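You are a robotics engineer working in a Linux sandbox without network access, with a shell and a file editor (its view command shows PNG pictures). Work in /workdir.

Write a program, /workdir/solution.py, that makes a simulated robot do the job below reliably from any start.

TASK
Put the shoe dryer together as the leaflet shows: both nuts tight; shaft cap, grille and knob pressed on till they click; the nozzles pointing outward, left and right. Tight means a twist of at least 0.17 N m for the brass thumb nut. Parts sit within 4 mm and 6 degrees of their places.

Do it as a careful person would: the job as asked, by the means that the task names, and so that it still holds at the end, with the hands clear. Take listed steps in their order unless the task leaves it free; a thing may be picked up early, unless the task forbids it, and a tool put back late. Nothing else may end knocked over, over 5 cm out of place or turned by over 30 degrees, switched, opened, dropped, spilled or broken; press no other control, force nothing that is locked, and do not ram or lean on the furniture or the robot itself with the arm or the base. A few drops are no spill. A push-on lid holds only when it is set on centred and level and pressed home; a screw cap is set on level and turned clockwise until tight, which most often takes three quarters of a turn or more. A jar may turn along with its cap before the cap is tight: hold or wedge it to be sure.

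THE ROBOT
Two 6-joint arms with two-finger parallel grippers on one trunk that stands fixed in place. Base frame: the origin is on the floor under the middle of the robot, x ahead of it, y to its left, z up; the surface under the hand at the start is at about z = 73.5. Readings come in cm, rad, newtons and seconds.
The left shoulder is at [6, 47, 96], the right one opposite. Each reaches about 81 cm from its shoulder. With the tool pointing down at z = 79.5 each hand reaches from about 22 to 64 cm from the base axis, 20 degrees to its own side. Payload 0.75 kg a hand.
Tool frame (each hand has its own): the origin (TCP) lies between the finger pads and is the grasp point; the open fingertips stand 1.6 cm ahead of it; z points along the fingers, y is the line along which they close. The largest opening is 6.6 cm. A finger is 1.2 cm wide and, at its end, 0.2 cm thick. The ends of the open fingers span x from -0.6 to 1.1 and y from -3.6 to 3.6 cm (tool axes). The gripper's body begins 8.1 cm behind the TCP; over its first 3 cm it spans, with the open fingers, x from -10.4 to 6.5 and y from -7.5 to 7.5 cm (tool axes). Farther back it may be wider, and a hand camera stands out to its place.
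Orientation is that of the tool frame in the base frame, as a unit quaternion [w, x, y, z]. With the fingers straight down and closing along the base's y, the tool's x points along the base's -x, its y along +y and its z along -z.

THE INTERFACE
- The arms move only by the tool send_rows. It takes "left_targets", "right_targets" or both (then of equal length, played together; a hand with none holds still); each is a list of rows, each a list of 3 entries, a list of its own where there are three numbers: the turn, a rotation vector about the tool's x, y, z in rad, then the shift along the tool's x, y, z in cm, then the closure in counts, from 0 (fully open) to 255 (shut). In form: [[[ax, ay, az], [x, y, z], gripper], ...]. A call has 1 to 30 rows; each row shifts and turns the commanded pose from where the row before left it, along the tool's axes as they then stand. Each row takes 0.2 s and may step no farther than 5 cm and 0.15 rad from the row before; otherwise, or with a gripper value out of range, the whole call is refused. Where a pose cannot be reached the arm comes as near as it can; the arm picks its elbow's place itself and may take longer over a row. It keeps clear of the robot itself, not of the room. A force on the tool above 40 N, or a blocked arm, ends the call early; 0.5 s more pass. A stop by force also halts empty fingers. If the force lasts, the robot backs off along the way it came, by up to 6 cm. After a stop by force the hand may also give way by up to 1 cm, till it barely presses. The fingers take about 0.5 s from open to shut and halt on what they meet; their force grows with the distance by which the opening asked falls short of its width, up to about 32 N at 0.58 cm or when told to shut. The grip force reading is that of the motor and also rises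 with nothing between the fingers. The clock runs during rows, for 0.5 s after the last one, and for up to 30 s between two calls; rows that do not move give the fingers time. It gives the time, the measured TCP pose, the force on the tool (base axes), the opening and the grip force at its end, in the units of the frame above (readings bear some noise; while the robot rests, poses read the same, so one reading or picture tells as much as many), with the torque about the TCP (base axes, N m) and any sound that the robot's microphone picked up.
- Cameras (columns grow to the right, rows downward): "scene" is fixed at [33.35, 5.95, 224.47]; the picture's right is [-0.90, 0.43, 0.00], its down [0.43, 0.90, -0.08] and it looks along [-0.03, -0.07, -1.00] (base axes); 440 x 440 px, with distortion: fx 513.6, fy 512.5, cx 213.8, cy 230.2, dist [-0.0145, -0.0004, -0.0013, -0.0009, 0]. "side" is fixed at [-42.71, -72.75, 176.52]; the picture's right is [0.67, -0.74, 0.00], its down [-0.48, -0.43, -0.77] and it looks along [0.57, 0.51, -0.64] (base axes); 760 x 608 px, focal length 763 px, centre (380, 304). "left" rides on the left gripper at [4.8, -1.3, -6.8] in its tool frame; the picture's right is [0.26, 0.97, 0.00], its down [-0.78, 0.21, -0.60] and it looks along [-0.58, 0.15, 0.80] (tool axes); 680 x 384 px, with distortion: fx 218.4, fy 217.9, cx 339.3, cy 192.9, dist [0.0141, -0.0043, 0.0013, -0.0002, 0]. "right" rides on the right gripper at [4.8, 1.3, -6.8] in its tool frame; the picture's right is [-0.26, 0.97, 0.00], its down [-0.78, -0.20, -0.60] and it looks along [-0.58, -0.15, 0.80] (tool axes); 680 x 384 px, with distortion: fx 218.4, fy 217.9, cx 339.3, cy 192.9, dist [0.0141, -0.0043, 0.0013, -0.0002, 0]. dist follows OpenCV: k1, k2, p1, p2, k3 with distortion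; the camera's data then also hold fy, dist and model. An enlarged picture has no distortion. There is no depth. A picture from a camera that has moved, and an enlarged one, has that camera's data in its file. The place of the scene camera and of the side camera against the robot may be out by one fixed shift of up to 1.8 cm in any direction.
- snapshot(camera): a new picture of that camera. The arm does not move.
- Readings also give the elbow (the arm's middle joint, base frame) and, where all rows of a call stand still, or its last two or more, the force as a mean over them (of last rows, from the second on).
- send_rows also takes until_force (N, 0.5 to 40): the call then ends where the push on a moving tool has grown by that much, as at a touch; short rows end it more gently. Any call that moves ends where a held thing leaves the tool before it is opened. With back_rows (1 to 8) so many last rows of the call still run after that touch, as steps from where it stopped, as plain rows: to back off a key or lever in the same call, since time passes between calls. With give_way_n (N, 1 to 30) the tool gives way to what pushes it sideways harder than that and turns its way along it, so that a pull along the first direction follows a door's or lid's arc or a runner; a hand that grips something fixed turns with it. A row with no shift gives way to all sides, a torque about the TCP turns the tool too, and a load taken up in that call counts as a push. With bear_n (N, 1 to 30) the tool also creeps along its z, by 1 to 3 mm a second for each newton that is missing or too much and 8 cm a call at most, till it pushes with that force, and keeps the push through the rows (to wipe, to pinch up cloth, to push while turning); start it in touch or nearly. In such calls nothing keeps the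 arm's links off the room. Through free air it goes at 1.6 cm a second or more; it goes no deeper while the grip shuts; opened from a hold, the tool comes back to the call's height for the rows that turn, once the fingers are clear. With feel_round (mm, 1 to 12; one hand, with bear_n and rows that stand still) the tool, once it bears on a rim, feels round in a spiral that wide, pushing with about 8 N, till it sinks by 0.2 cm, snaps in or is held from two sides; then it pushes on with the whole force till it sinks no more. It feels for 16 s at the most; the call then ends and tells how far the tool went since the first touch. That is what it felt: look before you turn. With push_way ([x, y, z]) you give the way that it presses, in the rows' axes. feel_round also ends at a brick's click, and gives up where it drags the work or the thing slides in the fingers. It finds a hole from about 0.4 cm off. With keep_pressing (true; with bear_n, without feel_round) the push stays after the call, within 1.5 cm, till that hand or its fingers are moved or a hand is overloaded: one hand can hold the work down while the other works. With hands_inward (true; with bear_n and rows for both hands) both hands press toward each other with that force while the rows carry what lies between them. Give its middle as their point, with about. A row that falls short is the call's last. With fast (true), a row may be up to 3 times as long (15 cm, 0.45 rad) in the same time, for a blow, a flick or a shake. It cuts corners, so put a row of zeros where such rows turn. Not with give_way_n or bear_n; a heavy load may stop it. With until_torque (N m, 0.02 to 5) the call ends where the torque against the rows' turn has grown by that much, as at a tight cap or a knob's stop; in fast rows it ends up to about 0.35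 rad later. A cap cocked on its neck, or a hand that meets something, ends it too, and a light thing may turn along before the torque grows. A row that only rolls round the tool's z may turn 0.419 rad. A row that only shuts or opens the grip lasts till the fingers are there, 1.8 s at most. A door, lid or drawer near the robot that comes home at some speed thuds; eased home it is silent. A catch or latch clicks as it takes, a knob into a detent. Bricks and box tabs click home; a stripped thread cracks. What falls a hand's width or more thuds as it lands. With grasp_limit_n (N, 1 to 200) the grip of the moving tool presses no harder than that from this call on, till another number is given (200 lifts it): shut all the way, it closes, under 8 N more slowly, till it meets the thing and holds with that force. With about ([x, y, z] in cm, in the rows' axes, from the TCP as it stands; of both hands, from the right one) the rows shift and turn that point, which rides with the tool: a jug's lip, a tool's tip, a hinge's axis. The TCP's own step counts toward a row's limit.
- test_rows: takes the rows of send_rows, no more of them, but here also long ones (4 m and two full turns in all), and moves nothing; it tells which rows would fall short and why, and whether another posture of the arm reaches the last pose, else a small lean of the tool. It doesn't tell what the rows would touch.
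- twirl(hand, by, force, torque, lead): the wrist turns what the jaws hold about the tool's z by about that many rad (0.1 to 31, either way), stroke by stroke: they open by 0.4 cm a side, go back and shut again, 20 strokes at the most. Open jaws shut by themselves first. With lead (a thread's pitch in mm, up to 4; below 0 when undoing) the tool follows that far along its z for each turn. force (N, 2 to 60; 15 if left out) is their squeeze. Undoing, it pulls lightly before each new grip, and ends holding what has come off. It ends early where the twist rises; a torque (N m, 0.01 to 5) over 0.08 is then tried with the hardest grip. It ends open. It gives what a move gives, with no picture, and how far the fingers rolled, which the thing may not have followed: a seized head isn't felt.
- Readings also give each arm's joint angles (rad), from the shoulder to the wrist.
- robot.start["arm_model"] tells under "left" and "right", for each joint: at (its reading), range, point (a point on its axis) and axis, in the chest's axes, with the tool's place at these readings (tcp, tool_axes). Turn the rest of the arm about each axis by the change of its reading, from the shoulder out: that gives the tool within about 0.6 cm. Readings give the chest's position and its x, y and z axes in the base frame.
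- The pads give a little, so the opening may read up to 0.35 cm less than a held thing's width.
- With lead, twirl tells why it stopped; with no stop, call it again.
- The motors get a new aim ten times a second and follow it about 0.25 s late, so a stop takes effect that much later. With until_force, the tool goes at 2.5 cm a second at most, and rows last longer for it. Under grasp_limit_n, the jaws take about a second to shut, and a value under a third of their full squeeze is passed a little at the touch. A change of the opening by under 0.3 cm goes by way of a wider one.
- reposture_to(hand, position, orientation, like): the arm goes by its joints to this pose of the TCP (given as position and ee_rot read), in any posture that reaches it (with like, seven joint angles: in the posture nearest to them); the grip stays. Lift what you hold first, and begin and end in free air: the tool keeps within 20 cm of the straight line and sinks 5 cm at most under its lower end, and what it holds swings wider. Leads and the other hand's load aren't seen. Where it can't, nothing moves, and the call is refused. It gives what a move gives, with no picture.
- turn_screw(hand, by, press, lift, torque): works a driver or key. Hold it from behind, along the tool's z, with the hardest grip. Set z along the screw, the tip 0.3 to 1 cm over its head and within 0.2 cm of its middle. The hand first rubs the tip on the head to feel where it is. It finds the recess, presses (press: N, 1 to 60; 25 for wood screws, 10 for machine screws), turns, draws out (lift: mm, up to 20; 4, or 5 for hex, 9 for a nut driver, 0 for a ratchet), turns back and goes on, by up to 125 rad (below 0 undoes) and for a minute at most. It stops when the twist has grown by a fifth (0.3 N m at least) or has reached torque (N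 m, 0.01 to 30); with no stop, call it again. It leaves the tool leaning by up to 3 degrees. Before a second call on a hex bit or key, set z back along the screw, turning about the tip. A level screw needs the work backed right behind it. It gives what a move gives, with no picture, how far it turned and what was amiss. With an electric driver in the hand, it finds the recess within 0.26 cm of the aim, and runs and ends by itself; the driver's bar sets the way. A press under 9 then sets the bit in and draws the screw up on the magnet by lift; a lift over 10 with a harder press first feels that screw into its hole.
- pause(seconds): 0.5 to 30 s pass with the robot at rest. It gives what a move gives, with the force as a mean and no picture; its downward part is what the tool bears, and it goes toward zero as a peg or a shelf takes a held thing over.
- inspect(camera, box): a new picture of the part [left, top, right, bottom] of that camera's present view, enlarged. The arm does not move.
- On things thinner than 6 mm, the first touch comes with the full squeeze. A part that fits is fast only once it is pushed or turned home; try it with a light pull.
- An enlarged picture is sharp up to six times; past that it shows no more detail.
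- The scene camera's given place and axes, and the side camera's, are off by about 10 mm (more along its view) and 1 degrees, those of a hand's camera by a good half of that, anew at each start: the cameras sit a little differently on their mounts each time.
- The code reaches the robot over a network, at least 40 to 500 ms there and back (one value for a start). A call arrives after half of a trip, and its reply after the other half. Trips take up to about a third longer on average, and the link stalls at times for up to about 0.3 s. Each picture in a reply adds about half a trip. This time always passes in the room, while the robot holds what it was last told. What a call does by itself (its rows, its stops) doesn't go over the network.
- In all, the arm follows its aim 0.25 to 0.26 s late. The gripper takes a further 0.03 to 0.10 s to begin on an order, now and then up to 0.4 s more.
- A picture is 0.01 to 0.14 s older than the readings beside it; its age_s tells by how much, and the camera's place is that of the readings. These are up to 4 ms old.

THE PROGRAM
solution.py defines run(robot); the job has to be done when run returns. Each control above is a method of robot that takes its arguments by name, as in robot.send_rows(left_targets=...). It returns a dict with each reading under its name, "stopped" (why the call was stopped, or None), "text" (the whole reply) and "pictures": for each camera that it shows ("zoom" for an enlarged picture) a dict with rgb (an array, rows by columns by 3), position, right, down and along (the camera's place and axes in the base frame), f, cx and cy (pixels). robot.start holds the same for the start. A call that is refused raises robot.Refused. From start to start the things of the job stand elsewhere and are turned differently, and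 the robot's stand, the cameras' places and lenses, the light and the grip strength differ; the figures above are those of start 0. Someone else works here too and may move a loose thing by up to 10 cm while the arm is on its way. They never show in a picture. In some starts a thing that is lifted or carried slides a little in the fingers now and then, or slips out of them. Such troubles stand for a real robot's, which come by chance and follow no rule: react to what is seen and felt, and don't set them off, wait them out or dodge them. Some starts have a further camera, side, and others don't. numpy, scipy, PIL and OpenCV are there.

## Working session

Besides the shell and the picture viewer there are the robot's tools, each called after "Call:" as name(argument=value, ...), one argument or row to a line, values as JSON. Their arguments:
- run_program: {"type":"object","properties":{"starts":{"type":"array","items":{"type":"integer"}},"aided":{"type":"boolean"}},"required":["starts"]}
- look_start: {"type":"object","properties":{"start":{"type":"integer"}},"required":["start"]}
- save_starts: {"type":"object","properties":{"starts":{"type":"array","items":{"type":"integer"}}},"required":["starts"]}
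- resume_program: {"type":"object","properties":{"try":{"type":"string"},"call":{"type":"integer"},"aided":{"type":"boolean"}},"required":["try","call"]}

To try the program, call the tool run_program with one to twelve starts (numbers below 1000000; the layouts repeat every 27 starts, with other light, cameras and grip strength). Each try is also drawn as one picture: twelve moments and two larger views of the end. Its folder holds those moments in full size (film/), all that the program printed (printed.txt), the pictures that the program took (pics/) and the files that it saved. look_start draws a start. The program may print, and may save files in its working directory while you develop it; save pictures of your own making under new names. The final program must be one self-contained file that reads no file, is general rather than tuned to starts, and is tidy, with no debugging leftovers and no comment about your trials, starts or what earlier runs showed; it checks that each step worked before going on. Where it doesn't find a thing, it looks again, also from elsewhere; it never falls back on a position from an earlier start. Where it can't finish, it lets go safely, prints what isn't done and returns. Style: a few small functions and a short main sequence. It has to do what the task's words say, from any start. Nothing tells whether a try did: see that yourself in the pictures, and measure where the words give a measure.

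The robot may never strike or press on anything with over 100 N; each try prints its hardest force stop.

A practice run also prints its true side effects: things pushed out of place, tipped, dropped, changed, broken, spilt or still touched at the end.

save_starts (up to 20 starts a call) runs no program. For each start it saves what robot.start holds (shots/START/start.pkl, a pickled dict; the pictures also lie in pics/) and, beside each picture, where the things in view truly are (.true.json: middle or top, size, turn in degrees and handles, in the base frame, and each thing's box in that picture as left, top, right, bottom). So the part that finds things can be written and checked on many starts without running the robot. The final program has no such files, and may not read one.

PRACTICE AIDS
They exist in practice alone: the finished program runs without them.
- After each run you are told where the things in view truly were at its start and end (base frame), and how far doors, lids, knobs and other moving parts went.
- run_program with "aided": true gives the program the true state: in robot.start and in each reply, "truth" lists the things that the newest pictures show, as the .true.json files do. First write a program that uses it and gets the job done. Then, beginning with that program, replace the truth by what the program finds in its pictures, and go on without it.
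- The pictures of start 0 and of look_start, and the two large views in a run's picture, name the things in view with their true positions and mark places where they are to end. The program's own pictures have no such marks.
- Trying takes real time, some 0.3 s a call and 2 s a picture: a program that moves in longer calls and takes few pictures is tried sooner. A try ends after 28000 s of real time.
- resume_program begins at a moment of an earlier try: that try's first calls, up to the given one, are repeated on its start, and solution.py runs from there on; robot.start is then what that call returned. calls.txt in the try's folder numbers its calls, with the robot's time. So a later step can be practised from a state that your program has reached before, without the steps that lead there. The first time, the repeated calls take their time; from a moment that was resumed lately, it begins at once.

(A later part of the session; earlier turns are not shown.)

```bash
cd /workdir && cat src/f_find.py src/g_plan.py
```

```text
# ---------------------------------------------------------------- finding things

TINTS = {  # hue, saturation and brightness, measured against the table's wood
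    "orange": ((-74, -48), (0.65, 9), (-9, 9)),
    "yellow": ((-100, -73), (0.52, 9), (-9, 9)),
    "red": ((-46, -15), (0.42, 9), (-9, 9)),
    "green": ((-195, -150), (0.1, 9), (-9, 9)),
    "blue": ((-250, -210), (0.15, 9), (-9, 9)),
    "white": ((-270, 90), (0, 0.24), (0.15, 9)),
    "glare": ((-270, 90), (0, 0.6), (0.45, 9)),
    "grey": ((-270, 90), (0, 0.2), (-9, 0.2)),
    "black": ((-270, 90), (0, 0.45), (-9, -0.75)),
    "beech": ((-75, -50), (0.375, 0.62), (-0.15, 9)),
}

Kind = collections.namedtuple("Kind", "count tints yaws foot least")
KINDS = {
    "housing": Kind(1, "grey black", range(0, 180, 6), FEET, 0.22),
    "lid": Kind(1, "white", range(0, 180, 6), 0, 0.17),
    "long tube": Kind(2, "grey black", [0], 0, 0.33),
    "nozzle": Kind(4, "orange", range(0, 360, 24), 0, 0.2),
    "short tube": Kind(2, "grey black", [0], 0, 0.38),
    "filter": Kind(2, "blue white", range(0, 180, 15), 0.6, 0.42),
    "pot": Kind(2, "green white", [0], 0, 0.27),
    "fan": Kind(1, "yellow", [0], 0, 0.35),
    "grille": Kind(1, "grey black", [0], 0, 0.38),
    "nut": Kind(2, "yellow white glare", [0], 0, 0.4),
    "knob": Kind(1, "white", [0], 0, 0.3),
    "cap": Kind(1, "red", [0], 0, 0.42),
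    "rack": Kind(1, "beech", range(0, 180, 6), 0, 0.17),
}
FALLEN = {  # which of its own directions points down when a thing does not stand
    "nozzle": [(0.05, 0.977, 0.207), (0.05, -0.977, 0.207), (-0.4, 0, 0.92)],
    "long tube": [(1, 0, 0)], "short tube": [(1, 0, 0)], "pot": [(1, 0, 0)],
}
BENCH = (17.5, 81), (-72, 66)


def table_grid(spacing, x=BENCH[0], y=BENCH[1], z=TABLE):
    return np.stack(np.meshgrid(np.arange(*x, spacing), np.arange(*y, spacing), [z], indexing="ij"), -1)[:, :, 0]


class Survey(View):
    """A wide view that is searched by colour and shape."""

    def __init__(self, picture, camera, blockers=()):
        super().__init__(picture, camera, blockers)
        self.open = np.ones(self.rgb.shape[:2], np.uint8)
        self.backdrop = np.zeros(self.open.shape, bool)
        self.claim(self.blockers)
        light = np.log(cv2.GaussianBlur(self.rgb.astype(np.float32), (0, 0), 0.8) + 8)
        grid = table_grid(1.5, (26, 66)).reshape(-1, 3)
        seen = self.sample(light, self.pixels(grid[self.free(grid)])[None])[0]
        warmth = seen[:, 0] - seen[:, 2]
        red, green, blue = cv2.split(light - np.median(seen[warmth >= np.quantile(warmth, 0.35)], 0).astype(np.float32))
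        a, b = red - green + 0.17, blue - (red + green) / 2 - 0.3
        self.strange = np.hypot(a - 0.17, b + 0.3)
        colour = cv2.merge([(np.degrees(np.arctan2(b, a)) + 270) % 360 - 270, np.hypot(a, b), (red + green + blue) / 3])
        self.masks = {name: cv2.inRange(colour, *zip(*ranges)) // 255 for name, ranges in TINTS.items()}
        self.edge, self.level, self.ghosts = BENCH[0][0], 0.0, []

    def claim(self, hulls):
        """Keep later searches off these solids."""
        for hull in hulls:
            if self.local(hull.corners)[:, 2].min() > 0.5:
                cv2.fillConvexPoly(self.open, cv2.convexHull(self.pixels(hull.corners).round().astype(np.int32)), 0)

    def paint(self, tints):
        mask = functools.reduce(cv2.max, [self.masks[name] for name in tints.split()])
        return (mask * self.open * ~self.backdrop).astype(np.float32)

    def from_above(self, image, grid):
        return self.sample(image, self.pixels(grid)) * self.inside(grid)

    def table_edge(self):
        """How near to the robot the table's wood comes."""
        grid = table_grid(0.5, (15, 40), (-50, 50))
        strange = np.quantile(self.sample(self.strange, self.pixels(grid)), 0.3, axis=1)
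        return grid[np.argmax(strange < 0.06), 0, 0]

    def claim_backdrop(self):
        """Keep later searches off the wall, the leaflet and other broad things."""
        scale = self.f / (self.eye[2] - TABLE)
        other = cv2.morphologyEx((self.strange > 0.15).astype(np.uint8), cv2.MORPH_OPEN, np.ones((3, 3)))
        other = cv2.morphologyEx(other, cv2.MORPH_CLOSE, np.ones((round(scale),) * 2)) * self.open
        core = cv2.distanceTransform(other, cv2.DIST_L2, 3) > 4.5 * scale
        self.backdrop = (cv2.distanceTransform((~core).astype(np.uint8), cv2.DIST_L2, 3) < 7 * scale) & (other > 0)

    def blobs(self, paint, radius, z, near, count):
        """Places at the height z where patches of paint of about this radius lie."""
        grid = table_grid(0.4, z=z)
        top = self.from_above(paint, grid) * (grid[..., 0] > self.edge - 1)
        size = radius / 0.4
        blob = cv2.GaussianBlur(top, (0, 0), 0.45 * size) - 0.9 * cv2.GaussianBlur(top, (0, 0), 1.1 * size)
        blob *= np.interp(abs(grid[..., 1]), (46, 54), (1, 0.6 if radius < 1.3 else 0.9))
        if near is not None:
            blob *= norm(grid[..., :2] - near[0][:2], axis=2) < near[1]
        least = max(0.03, 0.2 * blob.max())
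        while count and blob.max() > least:
            row, column = np.unravel_index(blob.argmax(), blob.shape)
            cv2.circle(blob, (int(column), int(row)), int(5 + 0.6 * size), 0, -1)
            count -= 1
            yield grid[row, column]

    def search(self, kind, downs, near):
        """Likely fits of this kind of thing, resting in these ways; near is a place and a distance."""
        shape, paint, guesses = SHAPES[kind], self.paint(KINDS[kind].tints), []
        girth = np.ptp(shape.corners, axis=0).prod() ** (1 / 3) / 2 * (1.5 if shape.radius > 10 else 1)
        spare = 2 if shape.radius > 10 else 7 if shape.radius > 3 else 14
        for down in downs:
            rest = resting(kind, pose(axes=between(np.array(down), -UP)), self.level or None)
            middle = carry(rest, shape.middle)
            for place in self.blobs(paint, girth, middle[2], near, 3 * KINDS[kind].count + spare):
                found = []
                for yaw in KINDS[kind].yaws if down[2] == -1 else range(0, 360, 24):
                    T = flat(*place, yaw * DEG) @ pose(-middle) @ rest
                    found += [(score, self.grounded(kind, S, T)) for score, S
                              in self.best_shifts(shape, T, 1.5 + 0.45 * shape.radius, 2, paint)]
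                guesses += distinct(found, 3)
        guesses = distinct(guesses, 5 * KINDS[kind].count + spare - 2)
        slips = (0, -7.1, 7.1) if kind == "rack" else [0]
        fits = [refine(shape, [self], T, T, self.unsure(kind, T)) for _, S in guesses for x in slips for T in [S @ flat(x, 0, 0)]]
        return [self.facing(kind, fit) for fit in fits] if kind in ("housing", "lid") else fits

    def unsure(self, kind, T):
        if self.level:
            return doubt((3, 3, 1), (10, 10, 30))
        if kind == "nozzle":
            return doubt((3, 3, 0.3), (3, 3, 30) if T[2, 2] > 0.99 else (8, 8, 30))
        return doubt((3, 3, 0.02), (0.05, 0.05, 10))

    def facing(self, kind, fit):
        """Of a fit and its half turn, the one on which the timer's side is right."""
        ways = [fit.T, fit.T @ flat(0, 0, 0, math.pi)]
        T = max(ways, key=lambda T: refine(MARKS[kind], [self], T, T, doubt(0.05, 0.1), (3, 2)).score)
        return refine(SHAPES[kind], [self], T, T, self.unsure(kind, T), (3, 2))

    def grounded(self, kind, seen, rest):
        """The attitude rest, moved level to where the pose seen lies in the picture."""
        middle = carry(rest, SHAPES[kind].middle)
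        return shifted(rest, self.on_level(self.pixels(carry(seen, SHAPES[kind].middle)), middle[2]) - middle)

    def merit(self, kind, fit, paint):
        share = self.sample(paint, self.pixels(carry(fit.T, SHAPES[kind].body))[None]).mean()
        if kind == "rack":
            share = 0.5 + 0.2 * share
        elif kind in ("nut", "knob"):
            hole = refine(MARKS["nut"], [self], fit.T, fit.T, doubt(0.08, 0.1), (3, 2)).score
            share = min(share, 0.35 + 0.6 * (hole if kind == "nut" else 1 - hole))
        belied = sum(ghost.kind == kind and norm(ghost.T[:3, 3] - fit.T[:3, 3]) < 1.5 for ghost in self.ghosts)
        return fit.score * min(1, share / 0.7) * 0.75 ** belied

    def take(self, kind, count, near=None):
        """Up to count poses of this kind of thing, standing or else fallen; they are claimed."""
        if kind == "nozzle":
            return self.choose(kind, count, self.search(kind, [-UP] + FALLEN[kind], near))
        found = self.choose(kind, count, self.search(kind, [-UP], near))
        if len(found) < count and kind in FALLEN:
            found += self.choose(kind, count - len(found), self.search(kind, FALLEN[kind], near))
        return found

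    def choose(self, kind, count, fits):
        found = []
        while fits and len(found) < count:
            paint = self.paint(KINDS[kind].tints)
            merits = [self.merit(kind, fit, paint) * (1 - 0.002 * abs(fit.T[1, 3])) for fit in fits]
            if max(merits) < KINDS[kind].least:
                break
            found.append(fits[np.argmax(merits)].T)
            print("  found", kind, round(max(merits), 2), found[-1][:3, 3], round(found[-1][2, 2], 2))  #dbg
            hulls = [hull.moved(found[-1]) for hull in SHAPES[kind].hulls]
            self.claim(hulls)
            self.blockers += hulls
        return found

    def clutter(self, grid):
        """Over a grid on the table: guessed heights of what is not known, and where the wood is bare."""
        cell = grid[1, 0, 0] - grid[0, 0, 0]
        seen = cv2.erode(self.from_above(self.open, grid), np.ones((round(1.4 / cell),) * 2))
        seen &= grid[..., 0] > self.edge + 1
        other = (self.from_above(self.strange, grid) > 0.13) * seen
        other = cv2.morphologyEx(other, cv2.MORPH_OPEN, np.ones((round(0.8 / cell),) * 2))
        depth = cell * cv2.distanceTransform(cv2.morphologyEx(other, cv2.MORPH_CLOSE, np.ones((7, 7))), cv2.DIST_L2, 3)
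        broad = self.from_above(self.backdrop.astype(np.uint8), grid) * seen
        heights = np.where(broad, 4 * cv2.dilate(depth, np.ones((round(4 / cell),) * 2)), 4 * depth).clip(0, 32)
        return (TABLE - 0.1 + heights).astype(np.float32), self.inside(grid) & (grid[..., 0] > self.edge + 1)


def resting(kind, T, foot=None):
    """T, raised or lowered till the thing stands on the table."""
    foot = -0.2 if kind == "nozzle" and T[2, 2] < 0.5 else KINDS[kind].foot if foot is None else foot
    return shifted(T, UP * (TABLE + foot - carry(T, SHAPES[kind].corners)[:, 2].min()))


# ---------------------------------------------------------------- planning grips

Grip = collections.namedtuple("Grip", "width heights depth floor aside", defaults=[0.38])
GRIPS = {  # what is pinched: its width, the heights to pinch at, how far out on the pads, the tips' lowest height
    "fan": Grip(5.4, [1.0], 0.9, 0.2),
    "cap": Grip(1.4, [0.75], 1.15, 0.25),
    "filter": Grip(0.8, [4.1], 0.8, 3.0),
    "pot": Grip(4.0, [2.9], 0.6, 1.5),
    "lid": Grip(5.1, [0.2], 1.45, 0.0),
    "nut": Grip(2.38, [1.1], 0.85, 0.25, 0.3),
    "grille": Grip(5.6, [0.75], 1.25, 0.38),
    "knob": Grip(2.4, [0.8], 1.1, 0.25),
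    "long tube": Grip(3.4, [10.3, 8.0, 5.0, 11.6], 0.6, 1.0),
    "short tube": Grip(3.4, [4.6, 2.6, 5.6], 0.6, 0.8),
    "nozzle": Grip(3.44, [1.6, 2.5], 0.7, 0.25),
}
SPOUT = (1.9, 0, 5.6)
PADS = np.array([0.3, 0, 1.05])
THREAD = 0.6
WALL = Grip(0.4, [5.0], 0.6, 3.0)
ROUND = ("fan", "cap", "pot", "nut", "grille", "knob", "long tube", "short tube")
TIPPY = {"filter": 15, "nozzle": 6}
SNAPPING = ("cap", "grille", "knob")
DOWNWARD = about_y(math.pi)


class Thing:
    """A thing on the bench; slot is where it has been fitted, fast whether it clicked or is tight."""

    def __init__(self, kind, T):
        self.kind, self.shape, self.T = kind, SHAPES[kind], T
        self.slot, self.fast, self.turned = None, False, 0.0

    def hulls(self, T=None):
        return [hull.moved(self.T if T is None else T) for hull in self.shape.hulls]

    def middle(self):
        return carry(self.T, self.shape.middle)


class Terrain:
    """A height map of the bench, widened by growing margins, and tool poses that led to trouble."""

    CELL, LOW, SIZE = 0.2, np.array([-4, -95]), np.array([520, 950])
    MARGINS = (0, 0.2, 0.4, 0.8, 1.2, 1.8, 2.6, 3.6)

    def __init__(self, ground, hulls, failed=()):
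        top, self.failed = ground.copy(), failed
        for hull in hulls:
            (i0, j0), (i1, j1) = self.cells(hull.corners.min(0)), self.cells(hull.corners.max(0)) + 1
            xy = self.LOW + self.CELL * (np.stack(np.mgrid[i0:i1, j0:j1], -1) + 0.5)
            planes = hull.planes[hull.planes[:, 2] > 0.05]
            roof = (-(xy @ planes[:, :2].T + planes[:, 3] - 0.1 * norm(planes[:, :2], axis=1)) / planes[:, 2]).min(-1)
            covered = np.zeros(roof.shape, np.uint8)
            cv2.fillConvexPoly(covered, cv2.convexHull((self.cells(hull.corners) - (i0, j0))[:, ::-1].astype(np.int32)), 1)
            np.maximum(top[i0:i1, j0:j1], np.minimum(roof, hull.corners[:, 2].max()) * covered, out=top[i0:i1, j0:j1])
        self.levels = [top]
        for k in range(1, round(self.MARGINS[-1] / self.CELL) + 1):
            top = cv2.dilate(top, cv2.getStructuringElement(cv2.MORPH_CROSS if k % 2 else cv2.MORPH_RECT, (3, 3)))
            if round(k * self.CELL, 1) in self.MARGINS:
                self.levels.append(top)

    @classmethod
    def cells(cls, points):
        return np.clip(((points[..., :2] - cls.LOW) / cls.CELL).astype(int), 0, cls.SIZE - 1)

    def clearance(self, points):
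        """The level room round each set of points; below zero where one lies in something."""
        index, z = self.cells(points) @ (self.SIZE[1], 1), points[..., 2]
        room = np.full(points.shape[:-2], -1.0)
        for margin, level in zip(self.MARGINS, self.levels):
            room[(z > level.take(index)).all(-1)] = margin
        return room


def carry_all(poses, points):
    return points @ np.swapaxes(poses[..., :3, :3], -1, -2) + poses[..., None, :3, 3]


def opening(kind, slack=None):
    return min(OPEN, GRIPS[kind].width + (slack or (0.7 if kind == "filter" else 1.1)))


def pinch(grip, place, yaw, lean):
    """The tool's pose whose pads meet at place, leaning about the line along which they close."""
    T = pose(place, about_z(yaw) @ about_y(lean) @ DOWNWARD) @ pose((-grip.aside, 0, -grip.depth))
    return shifted(T, UP * max(0, grip.floor - carry(T, hand_points(grip.width)[:12])[:, 2].min()))


@functools.cache
def grips_of(kind):
    """Tool poses in the thing's frame: one row for each way to hold it, one column for each
    turn of the thing that makes no difference."""
    grip, shape = GRIPS[kind], SHAPES[kind]
    leans = np.array([0, 7, 15, 22, 30, 37, 44, 50, 57, 65, 75, 90]) * DEG
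    places, yaws, turns = [(0, 0, z) for z in grip.heights], [0], range(0, 360, 12)
    if kind == "nozzle":
        yaws, turns = np.arange(0, 360, 15) * DEG, [0]
    elif kind == "filter":
        turns = [0, 180]
    elif kind == "lid":
        places, yaws, turns = [(0, k * 4.93, grip.heights[0]) for k in (-1, 1)], [0, math.pi], [0]
    stances = list(itertools.product(places, yaws)) + [(SPOUT, yaw) for yaw in (0, math.pi) if kind == "nozzle"]
    grips = [pinch(grip, place, yaw, lean) for place, yaw in stances for lean in np.r_[leans, -leans[1:]]]
    skin = np.r_[hand_points(opening(kind, 1.8))[:48], hand_points(grip.width + 0.3)[48:]]
    if kind != "lid":
        grips = [G for G in grips if min(hull.gap(carry(G, skin)).min() for hull in shape.hulls) > 0.15
                 and carry(inv(G), shape.corners)[:, 2].min() > -6]
    return np.array([[flat(0, 0, 0, a * DEG) @ G for a in turns] for G in grips])


def rests_of(kind):
    """Attitudes in which a thing can be set down."""
    turns = [flat(0, 0, 0, a * DEG) for a in (range(0, 360, 45) if kind in ("nozzle", "filter", "lid") else [0])]
    downs = FALLEN[kind][:2] if kind == "nozzle" else []
    return turns + [T @ pose(axes=between(np.array(down), -UP)) for T in turns for down in downs]


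def backed(T, distance):
    return T @ pose((0, 0, -distance))


def crowding(tools, terrain, width):
    """A cost for the hand's nearness to things; infinite where it is blocked, or its way out is."""
    skin = hand_points(width)
    points = carry_all(tools, np.r_[skin, skin[skin[:, 2] < -14][::2] - (0, 0, 6)])
    points[..., 24:, 2] -= 0.4
    room = terrain.clearance(points)
    return np.where(room < 0.2, np.inf, 1.5 / (room + 0.1).clip(0.1))


def efforts(chain, tools, terrain, width):
    """What it costs to go to these tool poses; infinite where they are out of reach or blocked."""
    cost = chain.strain(tools) + 2.5 * (1 + tools[..., 2, 2]).clip(0) ** 0.5
    some = np.isfinite(cost)
    near = tools[some]
    cost[some] += 0.4 * (chain.strain(near + pose(3 * UP) - np.eye(4)).clip(0, 9) + chain.strain(backed(near, 5)).clip(0, 9))
    if terrain is not None:
        cost[some] += np.where(terrain.clearance(chain.forearm(near)) < 2.6, np.inf, crowding(near, terrain, width))
        for T in terrain.failed:
            unlike = ((near - T) ** 2)[:, :3, :3].sum((1, 2))
            cost[some] += 4 * np.exp(-unlike / 0.3) * (norm((near - T)[:, :3, 3], axis=1) < 7)
    return cost


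def best_turns(chain, kind, T, terrain, extra=0):
    """For each grip of a thing at T: its least cost and the tool's pose for that."""
    grips = grips_of(kind)
    tools = T @ grips
    unsure = 3 * (kind == "nozzle") * (grips[..., 2, 3] > 4.5) + 5 * (kind == "filter") * grips[..., 2, 0].clip(0)
    cost = efforts(chain, tools, terrain, opening(kind)) + extra + unsure
    return cost.min(1), tools[np.arange(len(tools)), cost.argmin(1)]
```

```bash
cd /workdir && cat src/h_bench.py
```

```text
# ---------------------------------------------------------------- planning moves

Slot = collections.namedtuple("Slot", "kind place rim")
SLOTS = {  # each part's place on the housing, and the height at which it first meets its seat
    "fan": [Slot("fan", flat(0, 0, 1.8), 4.75)],
    "cap": [Slot("cap", flat(0, 0, 4.0), 4.75)],
    "filter": [Slot("filter", flat(x, y, 0.4, math.pi / 2), 3.4) for x, y in GUIDES],
    "pot": [Slot("pot", flat(x, y, 0.55), 1.5) for x, y in RINGS],
    "lid": [Slot("lid", flat(0, 0, RIM), 7.85)],
    "nut": [Slot("nut", flat(x, y, DECK + THREAD), 7.85) for x, y in STUDS],
    "grille": [Slot("grille", flat(0, 0, DECK - 0.28), DECK)],
    "knob": [Slot("knob", flat(*TIMER, DECK), 7.3)],
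    "tube": [Slot("long tube" if y > 0 else "short tube", flat(x, y, DECK), 8.6) for x, y in SPIGOTS],
    "nozzle": [Slot("nozzle", flat(x, y, z - 2.3, math.pi * (x < 0)), z)
               for x, y in SPIGOTS for z in [DECK + (14.2 if y > 0 else 8.2)]],
}
ALL_SLOTS = [slot for slots in SLOTS.values() for slot in slots]
Move = collections.namedtuple("Move", "cost thing side pick goal slot")
NO_MOVE = Move(np.inf, None, None, None, None, None)


def cheapest(moves):
    return min(moves, key=lambda move: move.cost, default=NO_MOVE)


def tippy(kind, T):
    return TIPPY.get(kind, 0) * (T[2, 2] > 0.9)


def box_gaps(T, points):
    """How far the points lie outside the footprint of a housing at T."""
    local = abs((points - T[..., None, :2, 3]) @ T[..., :2, :2]) - (13.5, 7.5)
    return norm(np.maximum(local, 0), axis=-1) + np.minimum(local.max(-1), 0)


class Bench:
    """What stands where, and how it can be moved."""

    def __init__(self, chains):
        self.chains, self.things, self.reserved, self.failed, self.ghosts = chains, [], [], [], []
        self.ground, self.table = np.full(Terrain.SIZE, TABLE - 0.1, np.float32), np.zeros(Terrain.SIZE, bool)
        self.grid = table_grid(Terrain.CELL, *[(a + 0.1, a + Terrain.CELL * n) for a, n in zip(Terrain.LOW, Terrain.SIZE)])

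    def all(self, kind):
        return [thing for thing in self.things if thing.kind == kind]

    def loose(self, kind=None):
        return [t for t in self.things if t.kind in GRIPS and t.slot is None and kind in (None, t.kind)]

    def missing(self, kind):
        return KINDS[kind].count - len(self.all(kind))

    @property
    def housing(self):
        return self.all("housing")[0]

    def fitted(self, slot):
        return next((thing for thing in self.things if thing.slot is slot), None)

    def on_housing(self, thing):
        return box_gaps(self.housing.T, thing.middle()[None, :2])[0] < 0.5

    def furnish(self):
        """Add the filters' stand, and lift what stands on the rack."""
        filters = self.all("filter")
        if len(filters) == 2 and not self.all("stand") and norm(filters[0].middle() - filters[1].middle()) < 6:
            x, y, _ = (filters[0].middle() + filters[1].middle()) / 2
            self.things.append(Thing("stand", flat(x, y, TABLE, yaw_of(filters[0].T))))
        for rack, thing in itertools.product(self.all("rack"), self.loose()):
            if (abs(carry(inv(rack.T), thing.T[:3, 3])) < (12.9, 2.7, 2)).all() and thing.T[2, 2] > 0.98:
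                thing.T[2, 3] = TABLE + 0.8

    def terrain(self, *without):
        hulls = [hull for thing in self.things if thing not in without for hull in thing.hulls()]
        return Terrain(self.ground, PLATFORM.hulls + hulls, self.failed)

    def options(self, kind, T, terrain, extra=0):
        return {side: best_turns(chain, kind, T, terrain, extra) for side, chain in self.chains.items()}

    def seatings(self, kind, goal, terrain, extra=0):
        """Per arm, the cost of seating a part with each grip."""
        leans = np.arccos(-grips_of(kind)[:, 0, 2, 2].clip(-1, 1))
        return {side: cost + leans for side, (cost, _) in self.options(kind, goal, terrain, extra).items()}

    def strokes(self, T, terrain):
        """The best way to spin a nut at T: its cost, the arm, the tool's first pose and the free angle."""
        spins, ways = np.linspace(-2.7, 2.7, 19), []
        for (side, chain), lean in itertools.product(self.chains.items(), (0, 3, 6)):
            x, y, _ = T[:3, 3] - chain.shoulder
            axis = pose(T[:3, 3] + 0.65 * UP, about_z(math.atan2(y, x)) @ about_y(-lean * DEG) @ DOWNWARD)
            tools = np.array([axis @ flat(0, 0, 0, spin) @ pose(-PADS) for spin in spins])
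            cost = efforts(chain, tools, terrain, 3.8)
            ways += [(cost[k:k + n + 1].mean() + lean / 2 + 20 / n, side, tools[k], spins[k + n] - spins[k])
                     for n in (13, 10, 7, 4) for k in range(len(spins) - n)]
        return min(ways, key=lambda way: way[0])

    def joined(self, thing, picks, puts, goal, slot=None):
        moves = []
        for side, (cost, tools) in picks.items():
            best = np.argmin(cost + puts[side])
            moves.append(Move(cost[best] + puts[side][best], thing, side, tools[best], goal, slot))
        return cheapest(moves)

    def direct(self, thing, slot, terrain):
        goal = self.housing.T @ slot.place
        return self.joined(thing, self.options(thing.kind, thing.T, terrain),
                           self.seatings(thing.kind, goal, terrain), goal, slot)

    def relay(self, thing, slot, terrain):
        """The best move to a free seat, in any turn, from which the thing can go on to the slot."""
        kind, moves = thing.kind, []
        picks, seats = self.options(kind, thing.T, terrain), self.seatings(kind, self.housing.T @ slot.place, terrain)
        for other, yaw in itertools.product(ALL_SLOTS, range(0, 360, 45) if kind == "nozzle" else [0]):
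            stop = other._replace(place=other.place @ flat(0, 0, 0, yaw * DEG))
            if other.kind == kind and not self.fitted(other) and norm(self.housing.T @ stop.place - thing.T) > 0.6:
                puts = self.seatings(kind, self.housing.T @ stop.place, terrain)
                move = self.joined(thing, picks, puts, self.housing.T @ stop.place, stop)
                moves.append(move._replace(cost=move.cost + min((puts[side] + seats[side]).min() for side in SIDES)))
        return cheapest(moves)

    def free_spots(self, thing, terrain, shun):
        """Roomy places on the table within easy reach, with what speaks against each."""
        bare = (terrain.levels[0] < TABLE) & self.table
        for T in self.reserved:
            bare &= box_gaps(T, self.grid[..., :2]) > 1.5
        room = Terrain.CELL * cv2.distanceTransform(bare.astype(np.uint8), cv2.DIST_L2, 3)[::8, ::8]
        places = self.grid[::8, ::8]
        room = room - norm(thing.shape.corners[:, :2], axis=1).max()
        far = np.min([norm(places - chain.shoulder, axis=2) for chain in self.chains.values()], 0)
        cost = 6 / room.clip(0.1, 6) + 0.15 * np.maximum(far - 60, 0) + 0.3 * np.maximum(27 - places[..., 0], 0)
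        cost[(room < 1.0) | (abs(places[..., 1]) > 54) | (far > 72)] = np.inf
        for place in shun:
            cost += 0.5 * np.maximum(16 - norm(places[..., :2] - place[:2], axis=2), 0)
        while np.isfinite(cost.min()):
            best = np.unravel_index(cost.argmin(), cost.shape)
            yield cost[best], places[best]
            cost[norm(places - places[best], axis=2) < 6] = np.inf

    def detour(self, thing, goals, terrain, shun=()):
        """The best move to a spot on the table from which the thing can go on to one of the goals."""
        kind, moves = thing.kind, []
        picks = self.options(kind, thing.T, terrain)
        if not any(np.isfinite(cost).any() for cost, _ in picks.values()):
            return NO_MOVE
        seats = [self.seatings(kind, goal, terrain) for goal in goals]
        for against, place in itertools.islice(self.free_spots(thing, terrain, shun), 24 if kind != "nozzle" else 9):
            for rest in rests_of(kind):
                T = resting(kind, shifted(rest, place), 0)
                puts = {side: cost for side, (cost, _) in self.options(kind, T, terrain).items()}
                move = self.joined(thing, picks, puts, T)
                onward = min((puts[side] + seat[side]).min() for side in SIDES for seat in seats)
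                moves.append(move._replace(cost=move.cost + against + min(onward, 30 - 11 * T[2, 2]) + tippy(kind, T)))
        return cheapest(moves)

    def parking(self, thing, chain, held):
        """Where a held thing can be set down."""
        terrain = self.terrain(thing)
        spots = [(against + tippy(thing.kind, rest), resting(thing.kind, shifted(rest, place), 0))
                 for against, place in itertools.islice(self.free_spots(thing, terrain, ()), 16)
                 for rest in rests_of(thing.kind)]
        turns = np.array([flat(0, 0, 0, a * DEG) for a in (range(0, 360, 12) if thing.kind in ROUND else [0])])
        return min(spots, key=lambda s: s[0] + efforts(chain, s[1] @ turns @ inv(held), terrain, opening(thing.kind)).min())[1]

    def goals(self, kind):
        base = self.reserved[-1] if self.reserved else self.housing.T
        return [base @ slot.place for slot in ALL_SLOTS if slot.kind == kind]

    def blocker(self, thing, goal, spared):
        """A loose thing that is in the way of picking this one up, or of seating it."""
        def possible(without):
            terrain = self.terrain(thing, *without)
            picks = self.options(thing.kind, thing.T, terrain)
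            seats = [np.zeros(1)] if goal is None else self.seatings(thing.kind, goal, terrain).values()
            return min(cost.min() for cost, _ in picks.values()) + min(cost.min() for cost in seats) < 22

        ends = [thing.middle()] + ([] if goal is None else [goal[:3, 3]])
        others = sorted((t for t in self.loose() if t not in spared and t.kind not in ("lid", "filter")),
                        key=lambda t: min(norm(t.middle() - end) for end in ends))[:8]
        if possible([]) or not possible(others):
            return None
        return next((t for t in others if possible([t])), None) or next(
            t for k, t in enumerate(others) if possible(others[:k + 1]))

    def aside(self, thing, shun, spared=()):
        """The next move toward getting a thing out of the way."""
        move = self.detour(thing, self.goals(thing.kind), self.terrain(thing), shun)
        other = None if move.cost < np.inf or len(spared) > 3 else self.blocker(thing, None, [thing, *spared])
        return self.aside(other, [thing.middle(), *shun], [thing, *spared]) if other else move

    def next_move(self, slot, brushed=()):
        """The next move toward filling a slot; if need be, one that brushes other loose parts."""
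        goal, things = self.housing.T @ slot.place, self.loose(slot.kind)
        terrains = {thing: self.terrain(thing, *brushed) for thing in things}
        move = cheapest(self.direct(thing, slot, terrains[thing]) for thing in things)
        if move.cost < 16:
            return move
        staged = cheapest(self.relay(thing, slot, terrains[thing]) for thing in things)
        if slot.kind not in TIPPY or staged.cost > 30:
            staged = cheapest([staged] + [self.detour(thing, [goal], terrains[thing]) for thing in things])
        if min(move.cost, staged.cost - 3) < 30:
            return move if move.cost < staged.cost + 3 else staged
        for thing in things:
            other = None if brushed else self.blocker(thing, goal, [thing])
            aside = self.aside(other, [thing.middle(), goal[:3, 3]], [thing]) if other else NO_MOVE
            if aside.cost < np.inf:
                return aside
        near = [t for t in self.loose() if min(norm(t.middle() - thing.middle()) for thing in things) < 9]
        best = cheapest([move, staged])
        return best if best.cost < np.inf or brushed else self.next_move(slot, near)

    def in_order(self, slots):
        """Those far from the arm that brings the parts first, and of these the low ones."""
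        y = sum(thing.T[1, 3] for thing in self.loose(slots[0].kind))
        shoulder = self.chains["left" if y > 0 else "right"].shoulder
        return sorted(slots, key=lambda s: (-norm((self.housing.T @ s.place)[:2, 3] - shoulder[:2]) // 8, s.rim))

    def toil(self, T, picks, cramps):
        """About what the job costs with the housing at T, given the costs of each pick and of each slot's tightness."""
        total = sum(min(self.strokes(T @ slot.place, None)[0], 60) for slot in SLOTS["nut"])
        for slot, cramp in zip(ALL_SLOTS, cramps):
            seats = self.seatings(slot.kind, T @ slot.place, None, cramp)
            direct = [(picks[thing][side][0] + seats[side]).min() for thing in self.loose(slot.kind) for side in SIDES]
            staged = min(seats[side].min() for side in SIDES) + (30 if slot.kind == "lid" else 12)
            total += 0.5 * min(*direct, staged, 100)
        return total

    def tugs(self, T, terrain):
        """The best way to slide the housing to T by the wall that leads."""
        way = (self.housing.T[:3, :3].T @ (T[:3, 3] - self.housing.T[:3, 3]))[:2]
        walls, moves = np.array([13.3, 7.3]), []
        front = np.argmax(abs(way) / walls)
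        along = np.eye(2)[1 - front]
        for aside in (0, -1.3, 1.3, -2.6, 2.6):
            place = np.clip(way * walls[front] / abs(way[front]) + aside * along, 2 * along - walls, walls - 2 * along)
            grips = np.array([pinch(WALL, (*place, WALL.heights[0]), (turns + (1 - front) / 2) * math.pi, lean * DEG)
                              for turns in (0, 1) for lean in range(-50, 51, 10)])
            for side, chain in self.chains.items():
                cost = efforts(chain, self.housing.T @ grips, terrain, 2.2) + efforts(chain, T @ grips, None, 2.2)
                tool = self.housing.T @ grips[cost.argmin()]
                moves.append(Move(cost.min() + 2 * abs(aside), self.housing, side, tool, T, None))
        return cheapest(moves)

    def swept(self, T):
        return [shifted(self.housing.T, k * (T - self.housing.T)[:3, 3]) for k in np.linspace(0, 1, 9)]

    def in_path(self, T, points):
        gaps = box_gaps(np.array(self.swept(T)), points[:, :2]).min(1)
        return gaps[1:].min() < min(gaps[0] - 0.1, 1.5)

    def best_site(self):
        """Where the housing should stand so that the arms can do every step."""
        start, fixed = self.housing.T, self.terrain(*self.loose(), *self.all("stand"))
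        clear = self.terrain(self.housing, *self.loose(), *self.all("stand"))
        picks = {thing: self.options(thing.kind, thing.T, clear) for thing in self.loose()}
        box = Terrain(np.zeros_like(self.ground), self.housing.hulls())
        cramps = [crowding(start @ slot.place @ grips_of(slot.kind), box, opening(slot.kind)) for slot in ALL_SLOTS]
        clutter = self.grid[::3, ::3][((self.ground > TABLE + 1) | ~self.table)[::3, ::3]]
        clutter = clutter[norm(clutter - start[:3, 3], axis=1) < 45]
        outlines = {t: carry(t.T, np.r_[t.shape.corners, t.shape.edges[::2, :3]]) for t in self.things if t is not self.housing}
        sites = []
        for dx, dy in itertools.product(np.arange(-24, 4, 2), np.arange(-18, 24, 2)):
            T = shifted(start, (dx, dy, 0))
            way = [t for t, points in outlines.items() if self.in_path(T, points)]
            if math.hypot(dx, dy) > 3 and all(t.kind in ROUND + ("nozzle",) for t in way) and not self.in_path(T, clutter):
                cost = 1 + 0.05 * math.hypot(dx, dy) + 2.5 * len(way) + 0.3 * self.tugs(T, fixed).cost
                sites += [(cost + self.toil(T, picks, cramps), T)] if cost < np.inf else []
        sites = sorted(sites, key=lambda site: site[0])[:14] + [(self.toil(start, picks, cramps), start)]
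        return min(sites, key=lambda site: site[0] + self.shut_in(site[1]))[1]

    def shut_in(self, T):
        """A penalty for loose things that the closed housing at T would keep from being picked up."""
        hulls = [h for t in self.all("rack") for h in t.hulls()] + [h.moved(T) for h in SHAPES["closed housing"].hulls]
        terrain = Terrain(self.ground, PLATFORM.hulls + hulls)
        near = [t for t in self.loose() if t.kind != "filter" and box_gaps(T, t.middle()[None, :2])[0] < 16
                and not self.in_path(T, carry(t.T, t.shape.corners))]
        costs = [min(cost.min() for cost, _ in self.options(t.kind, t.T, terrain).values()) for t in near]
        return sum(np.clip(cost - 5, 0, 40) for cost in costs)
```

```bash
cd /workdir && cat src/i_cell.py
```

```text
# ---------------------------------------------------------------- looking round and getting about

ON_TABLE = doubt((3, 3, 0.05), (0.1, 0.1, 6))


def mosaic(robot, name):
    """A fixed camera's view at three times its size, put together from enlarged parts."""
    height, width = robot.start["pictures"][name]["rgb"].shape[:2]
    w, h = width // 3 + 2, height // 3 + 2
    tiles = [robot.inspect(camera=name, box=[u, v, u + w, v + h])["pictures"]["zoom"]
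             for u in (0, (width - w) // 2, width - w) for v in (0, (height - h) // 2, height - h)]
    whole = dict(tiles[0], rgb=np.zeros((3 * height, 3 * width, 3), np.uint8), f=3 * robot.start["pictures"][name]["f"])
    whole["cx"], whole["cy"] = (tiles[0][c] * whole["f"] / tiles[0]["f"] for c in ("cx", "cy"))
    for tile in tiles:
        k = whole["f"] / tile["f"]
        place = np.array([[k, 0, whole["cx"] - k * tile["cx"]], [0, k, whole["cy"] - k * tile["cy"]]])
        cv2.warpAffine(tile["rgb"], place, (3 * width, 3 * height), whole["rgb"], cv2.INTER_LINEAR, cv2.BORDER_TRANSPARENT)
    return whole


def gazes(target, distances):
    """Tool poses that point at a place from above."""
    return np.array([pose(target, about_z(way * DEG) @ about_y(lean * DEG) @ about_z(spin * DEG) @ DOWNWARD) @ pose((0, 0, -far))
                     for far in distances for lean in (0, 15, 30, 45) for way in range(0, 360 if lean else 1, 30)
                     for spin in range(0, 360, 30)])


class Cell:
    """The robot at its bench."""

    def __init__(self, robot):
        self.robot, self.calibration = robot, Calibration(robot.start)
        self.arms = {side: Arm(robot, side, self.calibration) for side in SIDES}
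        self.bench, self.busy, self.edge = Bench(self.calibration.chains), None, None

    def rest_pose(self, arm):
        """A pose aside, or farther back where the arm would hide much of the table from the scene camera."""
        eye, table = self.calibration.mounts["scene"][:3, 3], table_grid(3, (20, 70), (-51, 52)).reshape(-1, 3)
        near, far = (pose((x, math.copysign(y, arm.chain.shoulder[1]), 106), DOWNWARD) for x, y in ((24, 66), (2, 80)))
        hidden = [np.any([hull.hides(table, eye) for hull in arm.hulls(arm.chain.joints(T))], 0).mean() for T in (near, far)]
        return far if hidden[0] > hidden[1] + 0.015 else near

    def use(self, side):
        """Hand out one arm, with the other out of its way; with no side, both are."""
        if self.busy not in (None, side):
            self.travel(self.arms[self.busy], self.rest_pose(self.arms[self.busy]))
        self.busy = side
        return self.arms.get(side)

    def rising(self, arm, T, height):
        """Joint angles from T upward, drawn in where the arm's reach ends."""
        path = []
        for rise in np.arange(2, height + 1, 2):
            P = shifted(T, rise * UP)
            wrist = arm.chain.wrist(P)
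            if wrist[2] > 48:
                break
            most = math.sqrt(max(58.5, norm(arm.chain.wrist(T))) ** 2 - wrist[2] ** 2)
            path.append(arm.joints_for(shifted(P, np.r_[wrist[:2] * min(0, most / norm(wrist[:2]) - 1), 0])))
        return path

    def travel(self, arm, T):
        """Go to T up, across and down, by the roomiest way."""
        terrain = self.bench.terrain(arm.load)
        points = hand_points(round(arm.width, 1))
        if arm.load:
            points = np.r_[points, carry(arm.held, np.r_[arm.load.shape.corners, arm.load.shape.edges[::6, :3]])]

        def risk(path, spare):
            if not path:
                return 0
            tools = np.array([arm.tool(q) for q in path])
            room = terrain.clearance(carry_all(tools, points) - spare * UP)
            room[terrain.clearance(arm.chain.forearm(tools)) < 2.6] = -1
            return np.where(room < 0, 50, 1 / (room + 0.2) - 0.26).sum() + 0.03 * len(path)

        ups, downs = ([[q] + self.rising(arm, P, h) for h in (0, 4, 8, 12, 18, 24)]
                      for q, P in ((arm.q, arm.tool()), (arm.joints_for(T), T)))
        ups, downs = ([(risk(path[1:], 0), path) for path in paths] for paths in (ups, downs))
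        ways = []
        for (up_risk, up), (down_risk, down) in itertools.product(ups, downs):
            across = steps_between(up[-1], down[-1], STRIDE)
            ways.append((up_risk + down_risk + risk(up[-1:] + across, 2.5), up[1:] + across + down[-2::-1]))
        cost, path = min(ways, key=lambda way: way[0])
        print("  travel", arm.side, T[:3, 3], "risk", round(cost, 1), len(path))  #dbg
        stopped = arm.follow(path)
        if stopped:
            raise Trouble(f"the {arm.side} arm was stopped: {stopped}")

    def screened(self, view, *without):
        """The view, knowing what else stands in it."""
        view.blockers += [hull for thing in self.bench.things if thing not in without for hull in thing.hulls()]
        return view

    def shift_housing(self, T):
        """Take T as the housing's pose; what is fitted goes with it."""
        change = T @ inv(self.bench.housing.T)
        for thing in self.bench.things:
            if thing.slot or thing.kind == "housing":
                thing.T = change @ thing.T

    def landmark(self, view):
        """The shape that the housing shows by now, and the view to see it in."""
        lid = [thing for thing in self.bench.all("lid") if thing.slot]
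        return SHAPES["closed housing" if lid else "housing"], self.screened(view, self.bench.housing, *lid)

    def fit_housing(self, view, reach, unsure):
        """The housing's pose in a view: near where it was or, failing that, up to reach cm away."""
        (shape, view), T = self.landmark(view), self.bench.housing.T
        fit = locate(shape, [view], T, unsure, 1.0)
        if fit.score < 0.5 and reach:
            fits = [refine(shape, [view], S, S, unsure) for _, S in distinct(view.best_slides(shape, T, reach), 6)]
            fit = max([fit] + fits, key=lambda f: f.score * (f.count > 0.6 * fit.count) + 0.04 * (f is fit))
        print("  housing", round(fit.score, 2), fit.count, offset(fit.T, T)[:3], offset(fit.T, T)[3:] / DEG)  #dbg
        show(view, (shape, fit.T))  #dbg
        return fit

    def sight_housing(self, arm, reach):
        """Improve the calibration and the housing's place from the hand camera's view; tell how
        far off the housing was: not at all where too little of it shows, endlessly where it is gone."""
        view, T = arm.look(), self.bench.housing.T
        fit = self.fit_housing(view, reach, doubt(0.7, 1) if self.calibration.settled else doubt(3, 5))
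        if fit.count < 100 or fit.score < 0.35:
            return np.inf if fit.count > 200 else 0.0
        self.calibration.see_housing(arm.side, arm.q, view, fit)
        self.shift_housing(self.calibration.housing())
        arm.note(arm.reply)
        return norm(offset(fit.T, T) * (1, 1, 1, 10, 10, 10))

    def study_housing(self, side):
        """Look at the whole housing in postures that differ widely, till two views agree."""
        arm, offs = self.use(side), []
        for _ in range(6):
            tools = gazes(carry(self.bench.housing.T, (0, 0, 4)), (20, 25))
            spins = arm.chain.joints(tools)[:, 5]
            cost = efforts(arm.chain, tools + pose(-6 * UP) - np.eye(4), self.bench.terrain(arm.load), OPEN)
            cost += arm.chain.strain(tools) + 0.5 * abs(spins - arm.q[5])
            cost += sum(3 * np.exp(-((spins - spin) / 0.9) ** 2) for spin, _ in offs)
            self.travel(arm, tools[cost.argmin()])
            offs.append((arm.q[5], self.sight_housing(arm, 12)))
            if len(offs) > 1 and 0 < offs[-1][1] < 0.8:
                return
        raise Trouble(f"the {side} hand's camera does not find the housing")

    def keep_sight(self, arm):
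        """Tell whether the housing is where it was; if not, go and find it anew."""
        steady = self.sight_housing(arm, 3) < 1.2
        if not steady:
            self.study_housing(arm.side)
        return steady

    def overview(self):
        """The scene camera's view, with the arms out of it."""
        self.use(None)
        blockers = PLATFORM.hulls + [hull for arm in self.arms.values() for hull in arm.hulls(arm.q)]
        view = Survey(mosaic(self.robot, "scene"), self.calibration.camera("scene"), blockers)
        view.edge = self.edge = self.edge or view.table_edge()
        view.ghosts = self.bench.ghosts
        view.dump = dict(rgb=view.rgb, f=view.f, cx=view.centre[0], cy=view.centre[1])  #dbg
        return view

    def calibrate(self):
        """Find the housing, and tune the cameras and both arms on it."""
        self.calibration.forget()
        self.bench.things = []
        for arm in self.arms.values():
            arm.find_fingers()
        view = self.overview()
        T = next(iter(view.take("housing", 1)), None)
        if T is None:
            T = self.search("housing").T
        self.calibration.doubt_housing(0, 0, T)
        view.blockers = []
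        self.calibration.see_housing("scene", None, view, refine(SHAPES["housing"], [view], T, T, doubt(1, 1)))
        self.bench.things = [Thing("housing", T)]
        for side in reversed(SIDES):
            self.study_housing(side)
        self.calibration.settled = True

    def take_stock(self):
        """Find all loose things on the table anew; tell whether the housing is where it was."""
        bench, view = self.bench, self.overview()
        bench.things = [thing for thing in bench.things if thing not in bench.loose() or bench.on_housing(thing)]
        fit = self.fit_housing(view, 12, ON_TABLE)
        change = offset(fit.T, bench.housing.T)
        moved = fit.score > 0.25 and (norm(change[:2]) > 0.8 or abs(change[5]) > 2 * DEG)
        if moved:
            self.calibration.doubt_housing(1.0, 2 * DEG, fit.T)
            self.shift_housing(self.calibration.housing())
        view.claim([hull for thing in bench.things if thing.kind not in ("rack", "stand") for hull in thing.hulls()])
        for kind in list(KINDS)[1:]:
            if bench.missing(kind):
                bench.things += [Thing(kind, T) for T in view.take(kind, bench.missing(kind))]
            if kind == "lid":
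                view.claim_backdrop()
        bench.furnish()
        audit(self, view)  #dbg
        view.claim([hull for thing in bench.things for hull in thing.hulls()])
        bench.ground, bench.table = view.clutter(bench.grid)
        return not moved

    def start(self):
        """Take the arms aside, calibrate on a housing that stays put meanwhile, and find the parts."""
        for arm in self.arms.values():
            arm.swing(shifted(arm.tool(), 6 * UP))
            arm.swing(self.rest_pose(arm))
        for _ in range(3):
            self.calibrate()
            if self.take_stock():
                break

    def peer(self, place, distances):
        """Bring a hand's camera over a place; tell the arm."""
        tools, terrain = gazes(place, distances) @ pose((distances[0] / 5, 0, 0)), self.bench.terrain()
        costs = {side: efforts(arm.chain, tools + pose(-3 * UP) - np.eye(4), terrain, OPEN) + arm.chain.strain(tools)
                 + 0.5 * (side != self.busy) for side, arm in self.arms.items()}
        side = min(costs, key=lambda side: costs[side].min())
        if costs[side].min() == np.inf:
            raise Trouble("no hand can get a view of the place")
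        arm = self.use(side)
        arm.closure = 0
        self.travel(arm, tools[costs[side].argmin()])
        return arm

    def scan(self, arm, kind, near, level=0.0):
        """Look for one more thing of this kind in the hand camera's view, at a level over the table."""
        view = self.screened(arm.look(kind=Survey), *[t for t in self.bench.things if level and t.kind in ("housing", "lid")])
        view.claim(view.blockers)
        view.edge, view.level, view.ghosts = self.edge, level, self.bench.ghosts
        found = [Thing(kind, T) for T in view.take(kind, 1, near)]
        show(view, *[(t.shape, t.T) for t in found])  #dbg
        self.bench.things += found
        return found

    def search(self, kind):
        """Go over the whole table with the hands' cameras for a thing that the fixed one does not show."""
        for x, y in [(32, 0), (34, 24), (34, 46), (56, 36), (56, 10), (56, -16), (56, -42), (34, -50), (34, -26)]:
            place = np.array([x, y, TABLE])
            for thing in self.scan(self.peer(place, (18, 24, 30)), kind, (place, 24)):
                return thing
        raise Trouble(f"no {kind} is to be seen")
```

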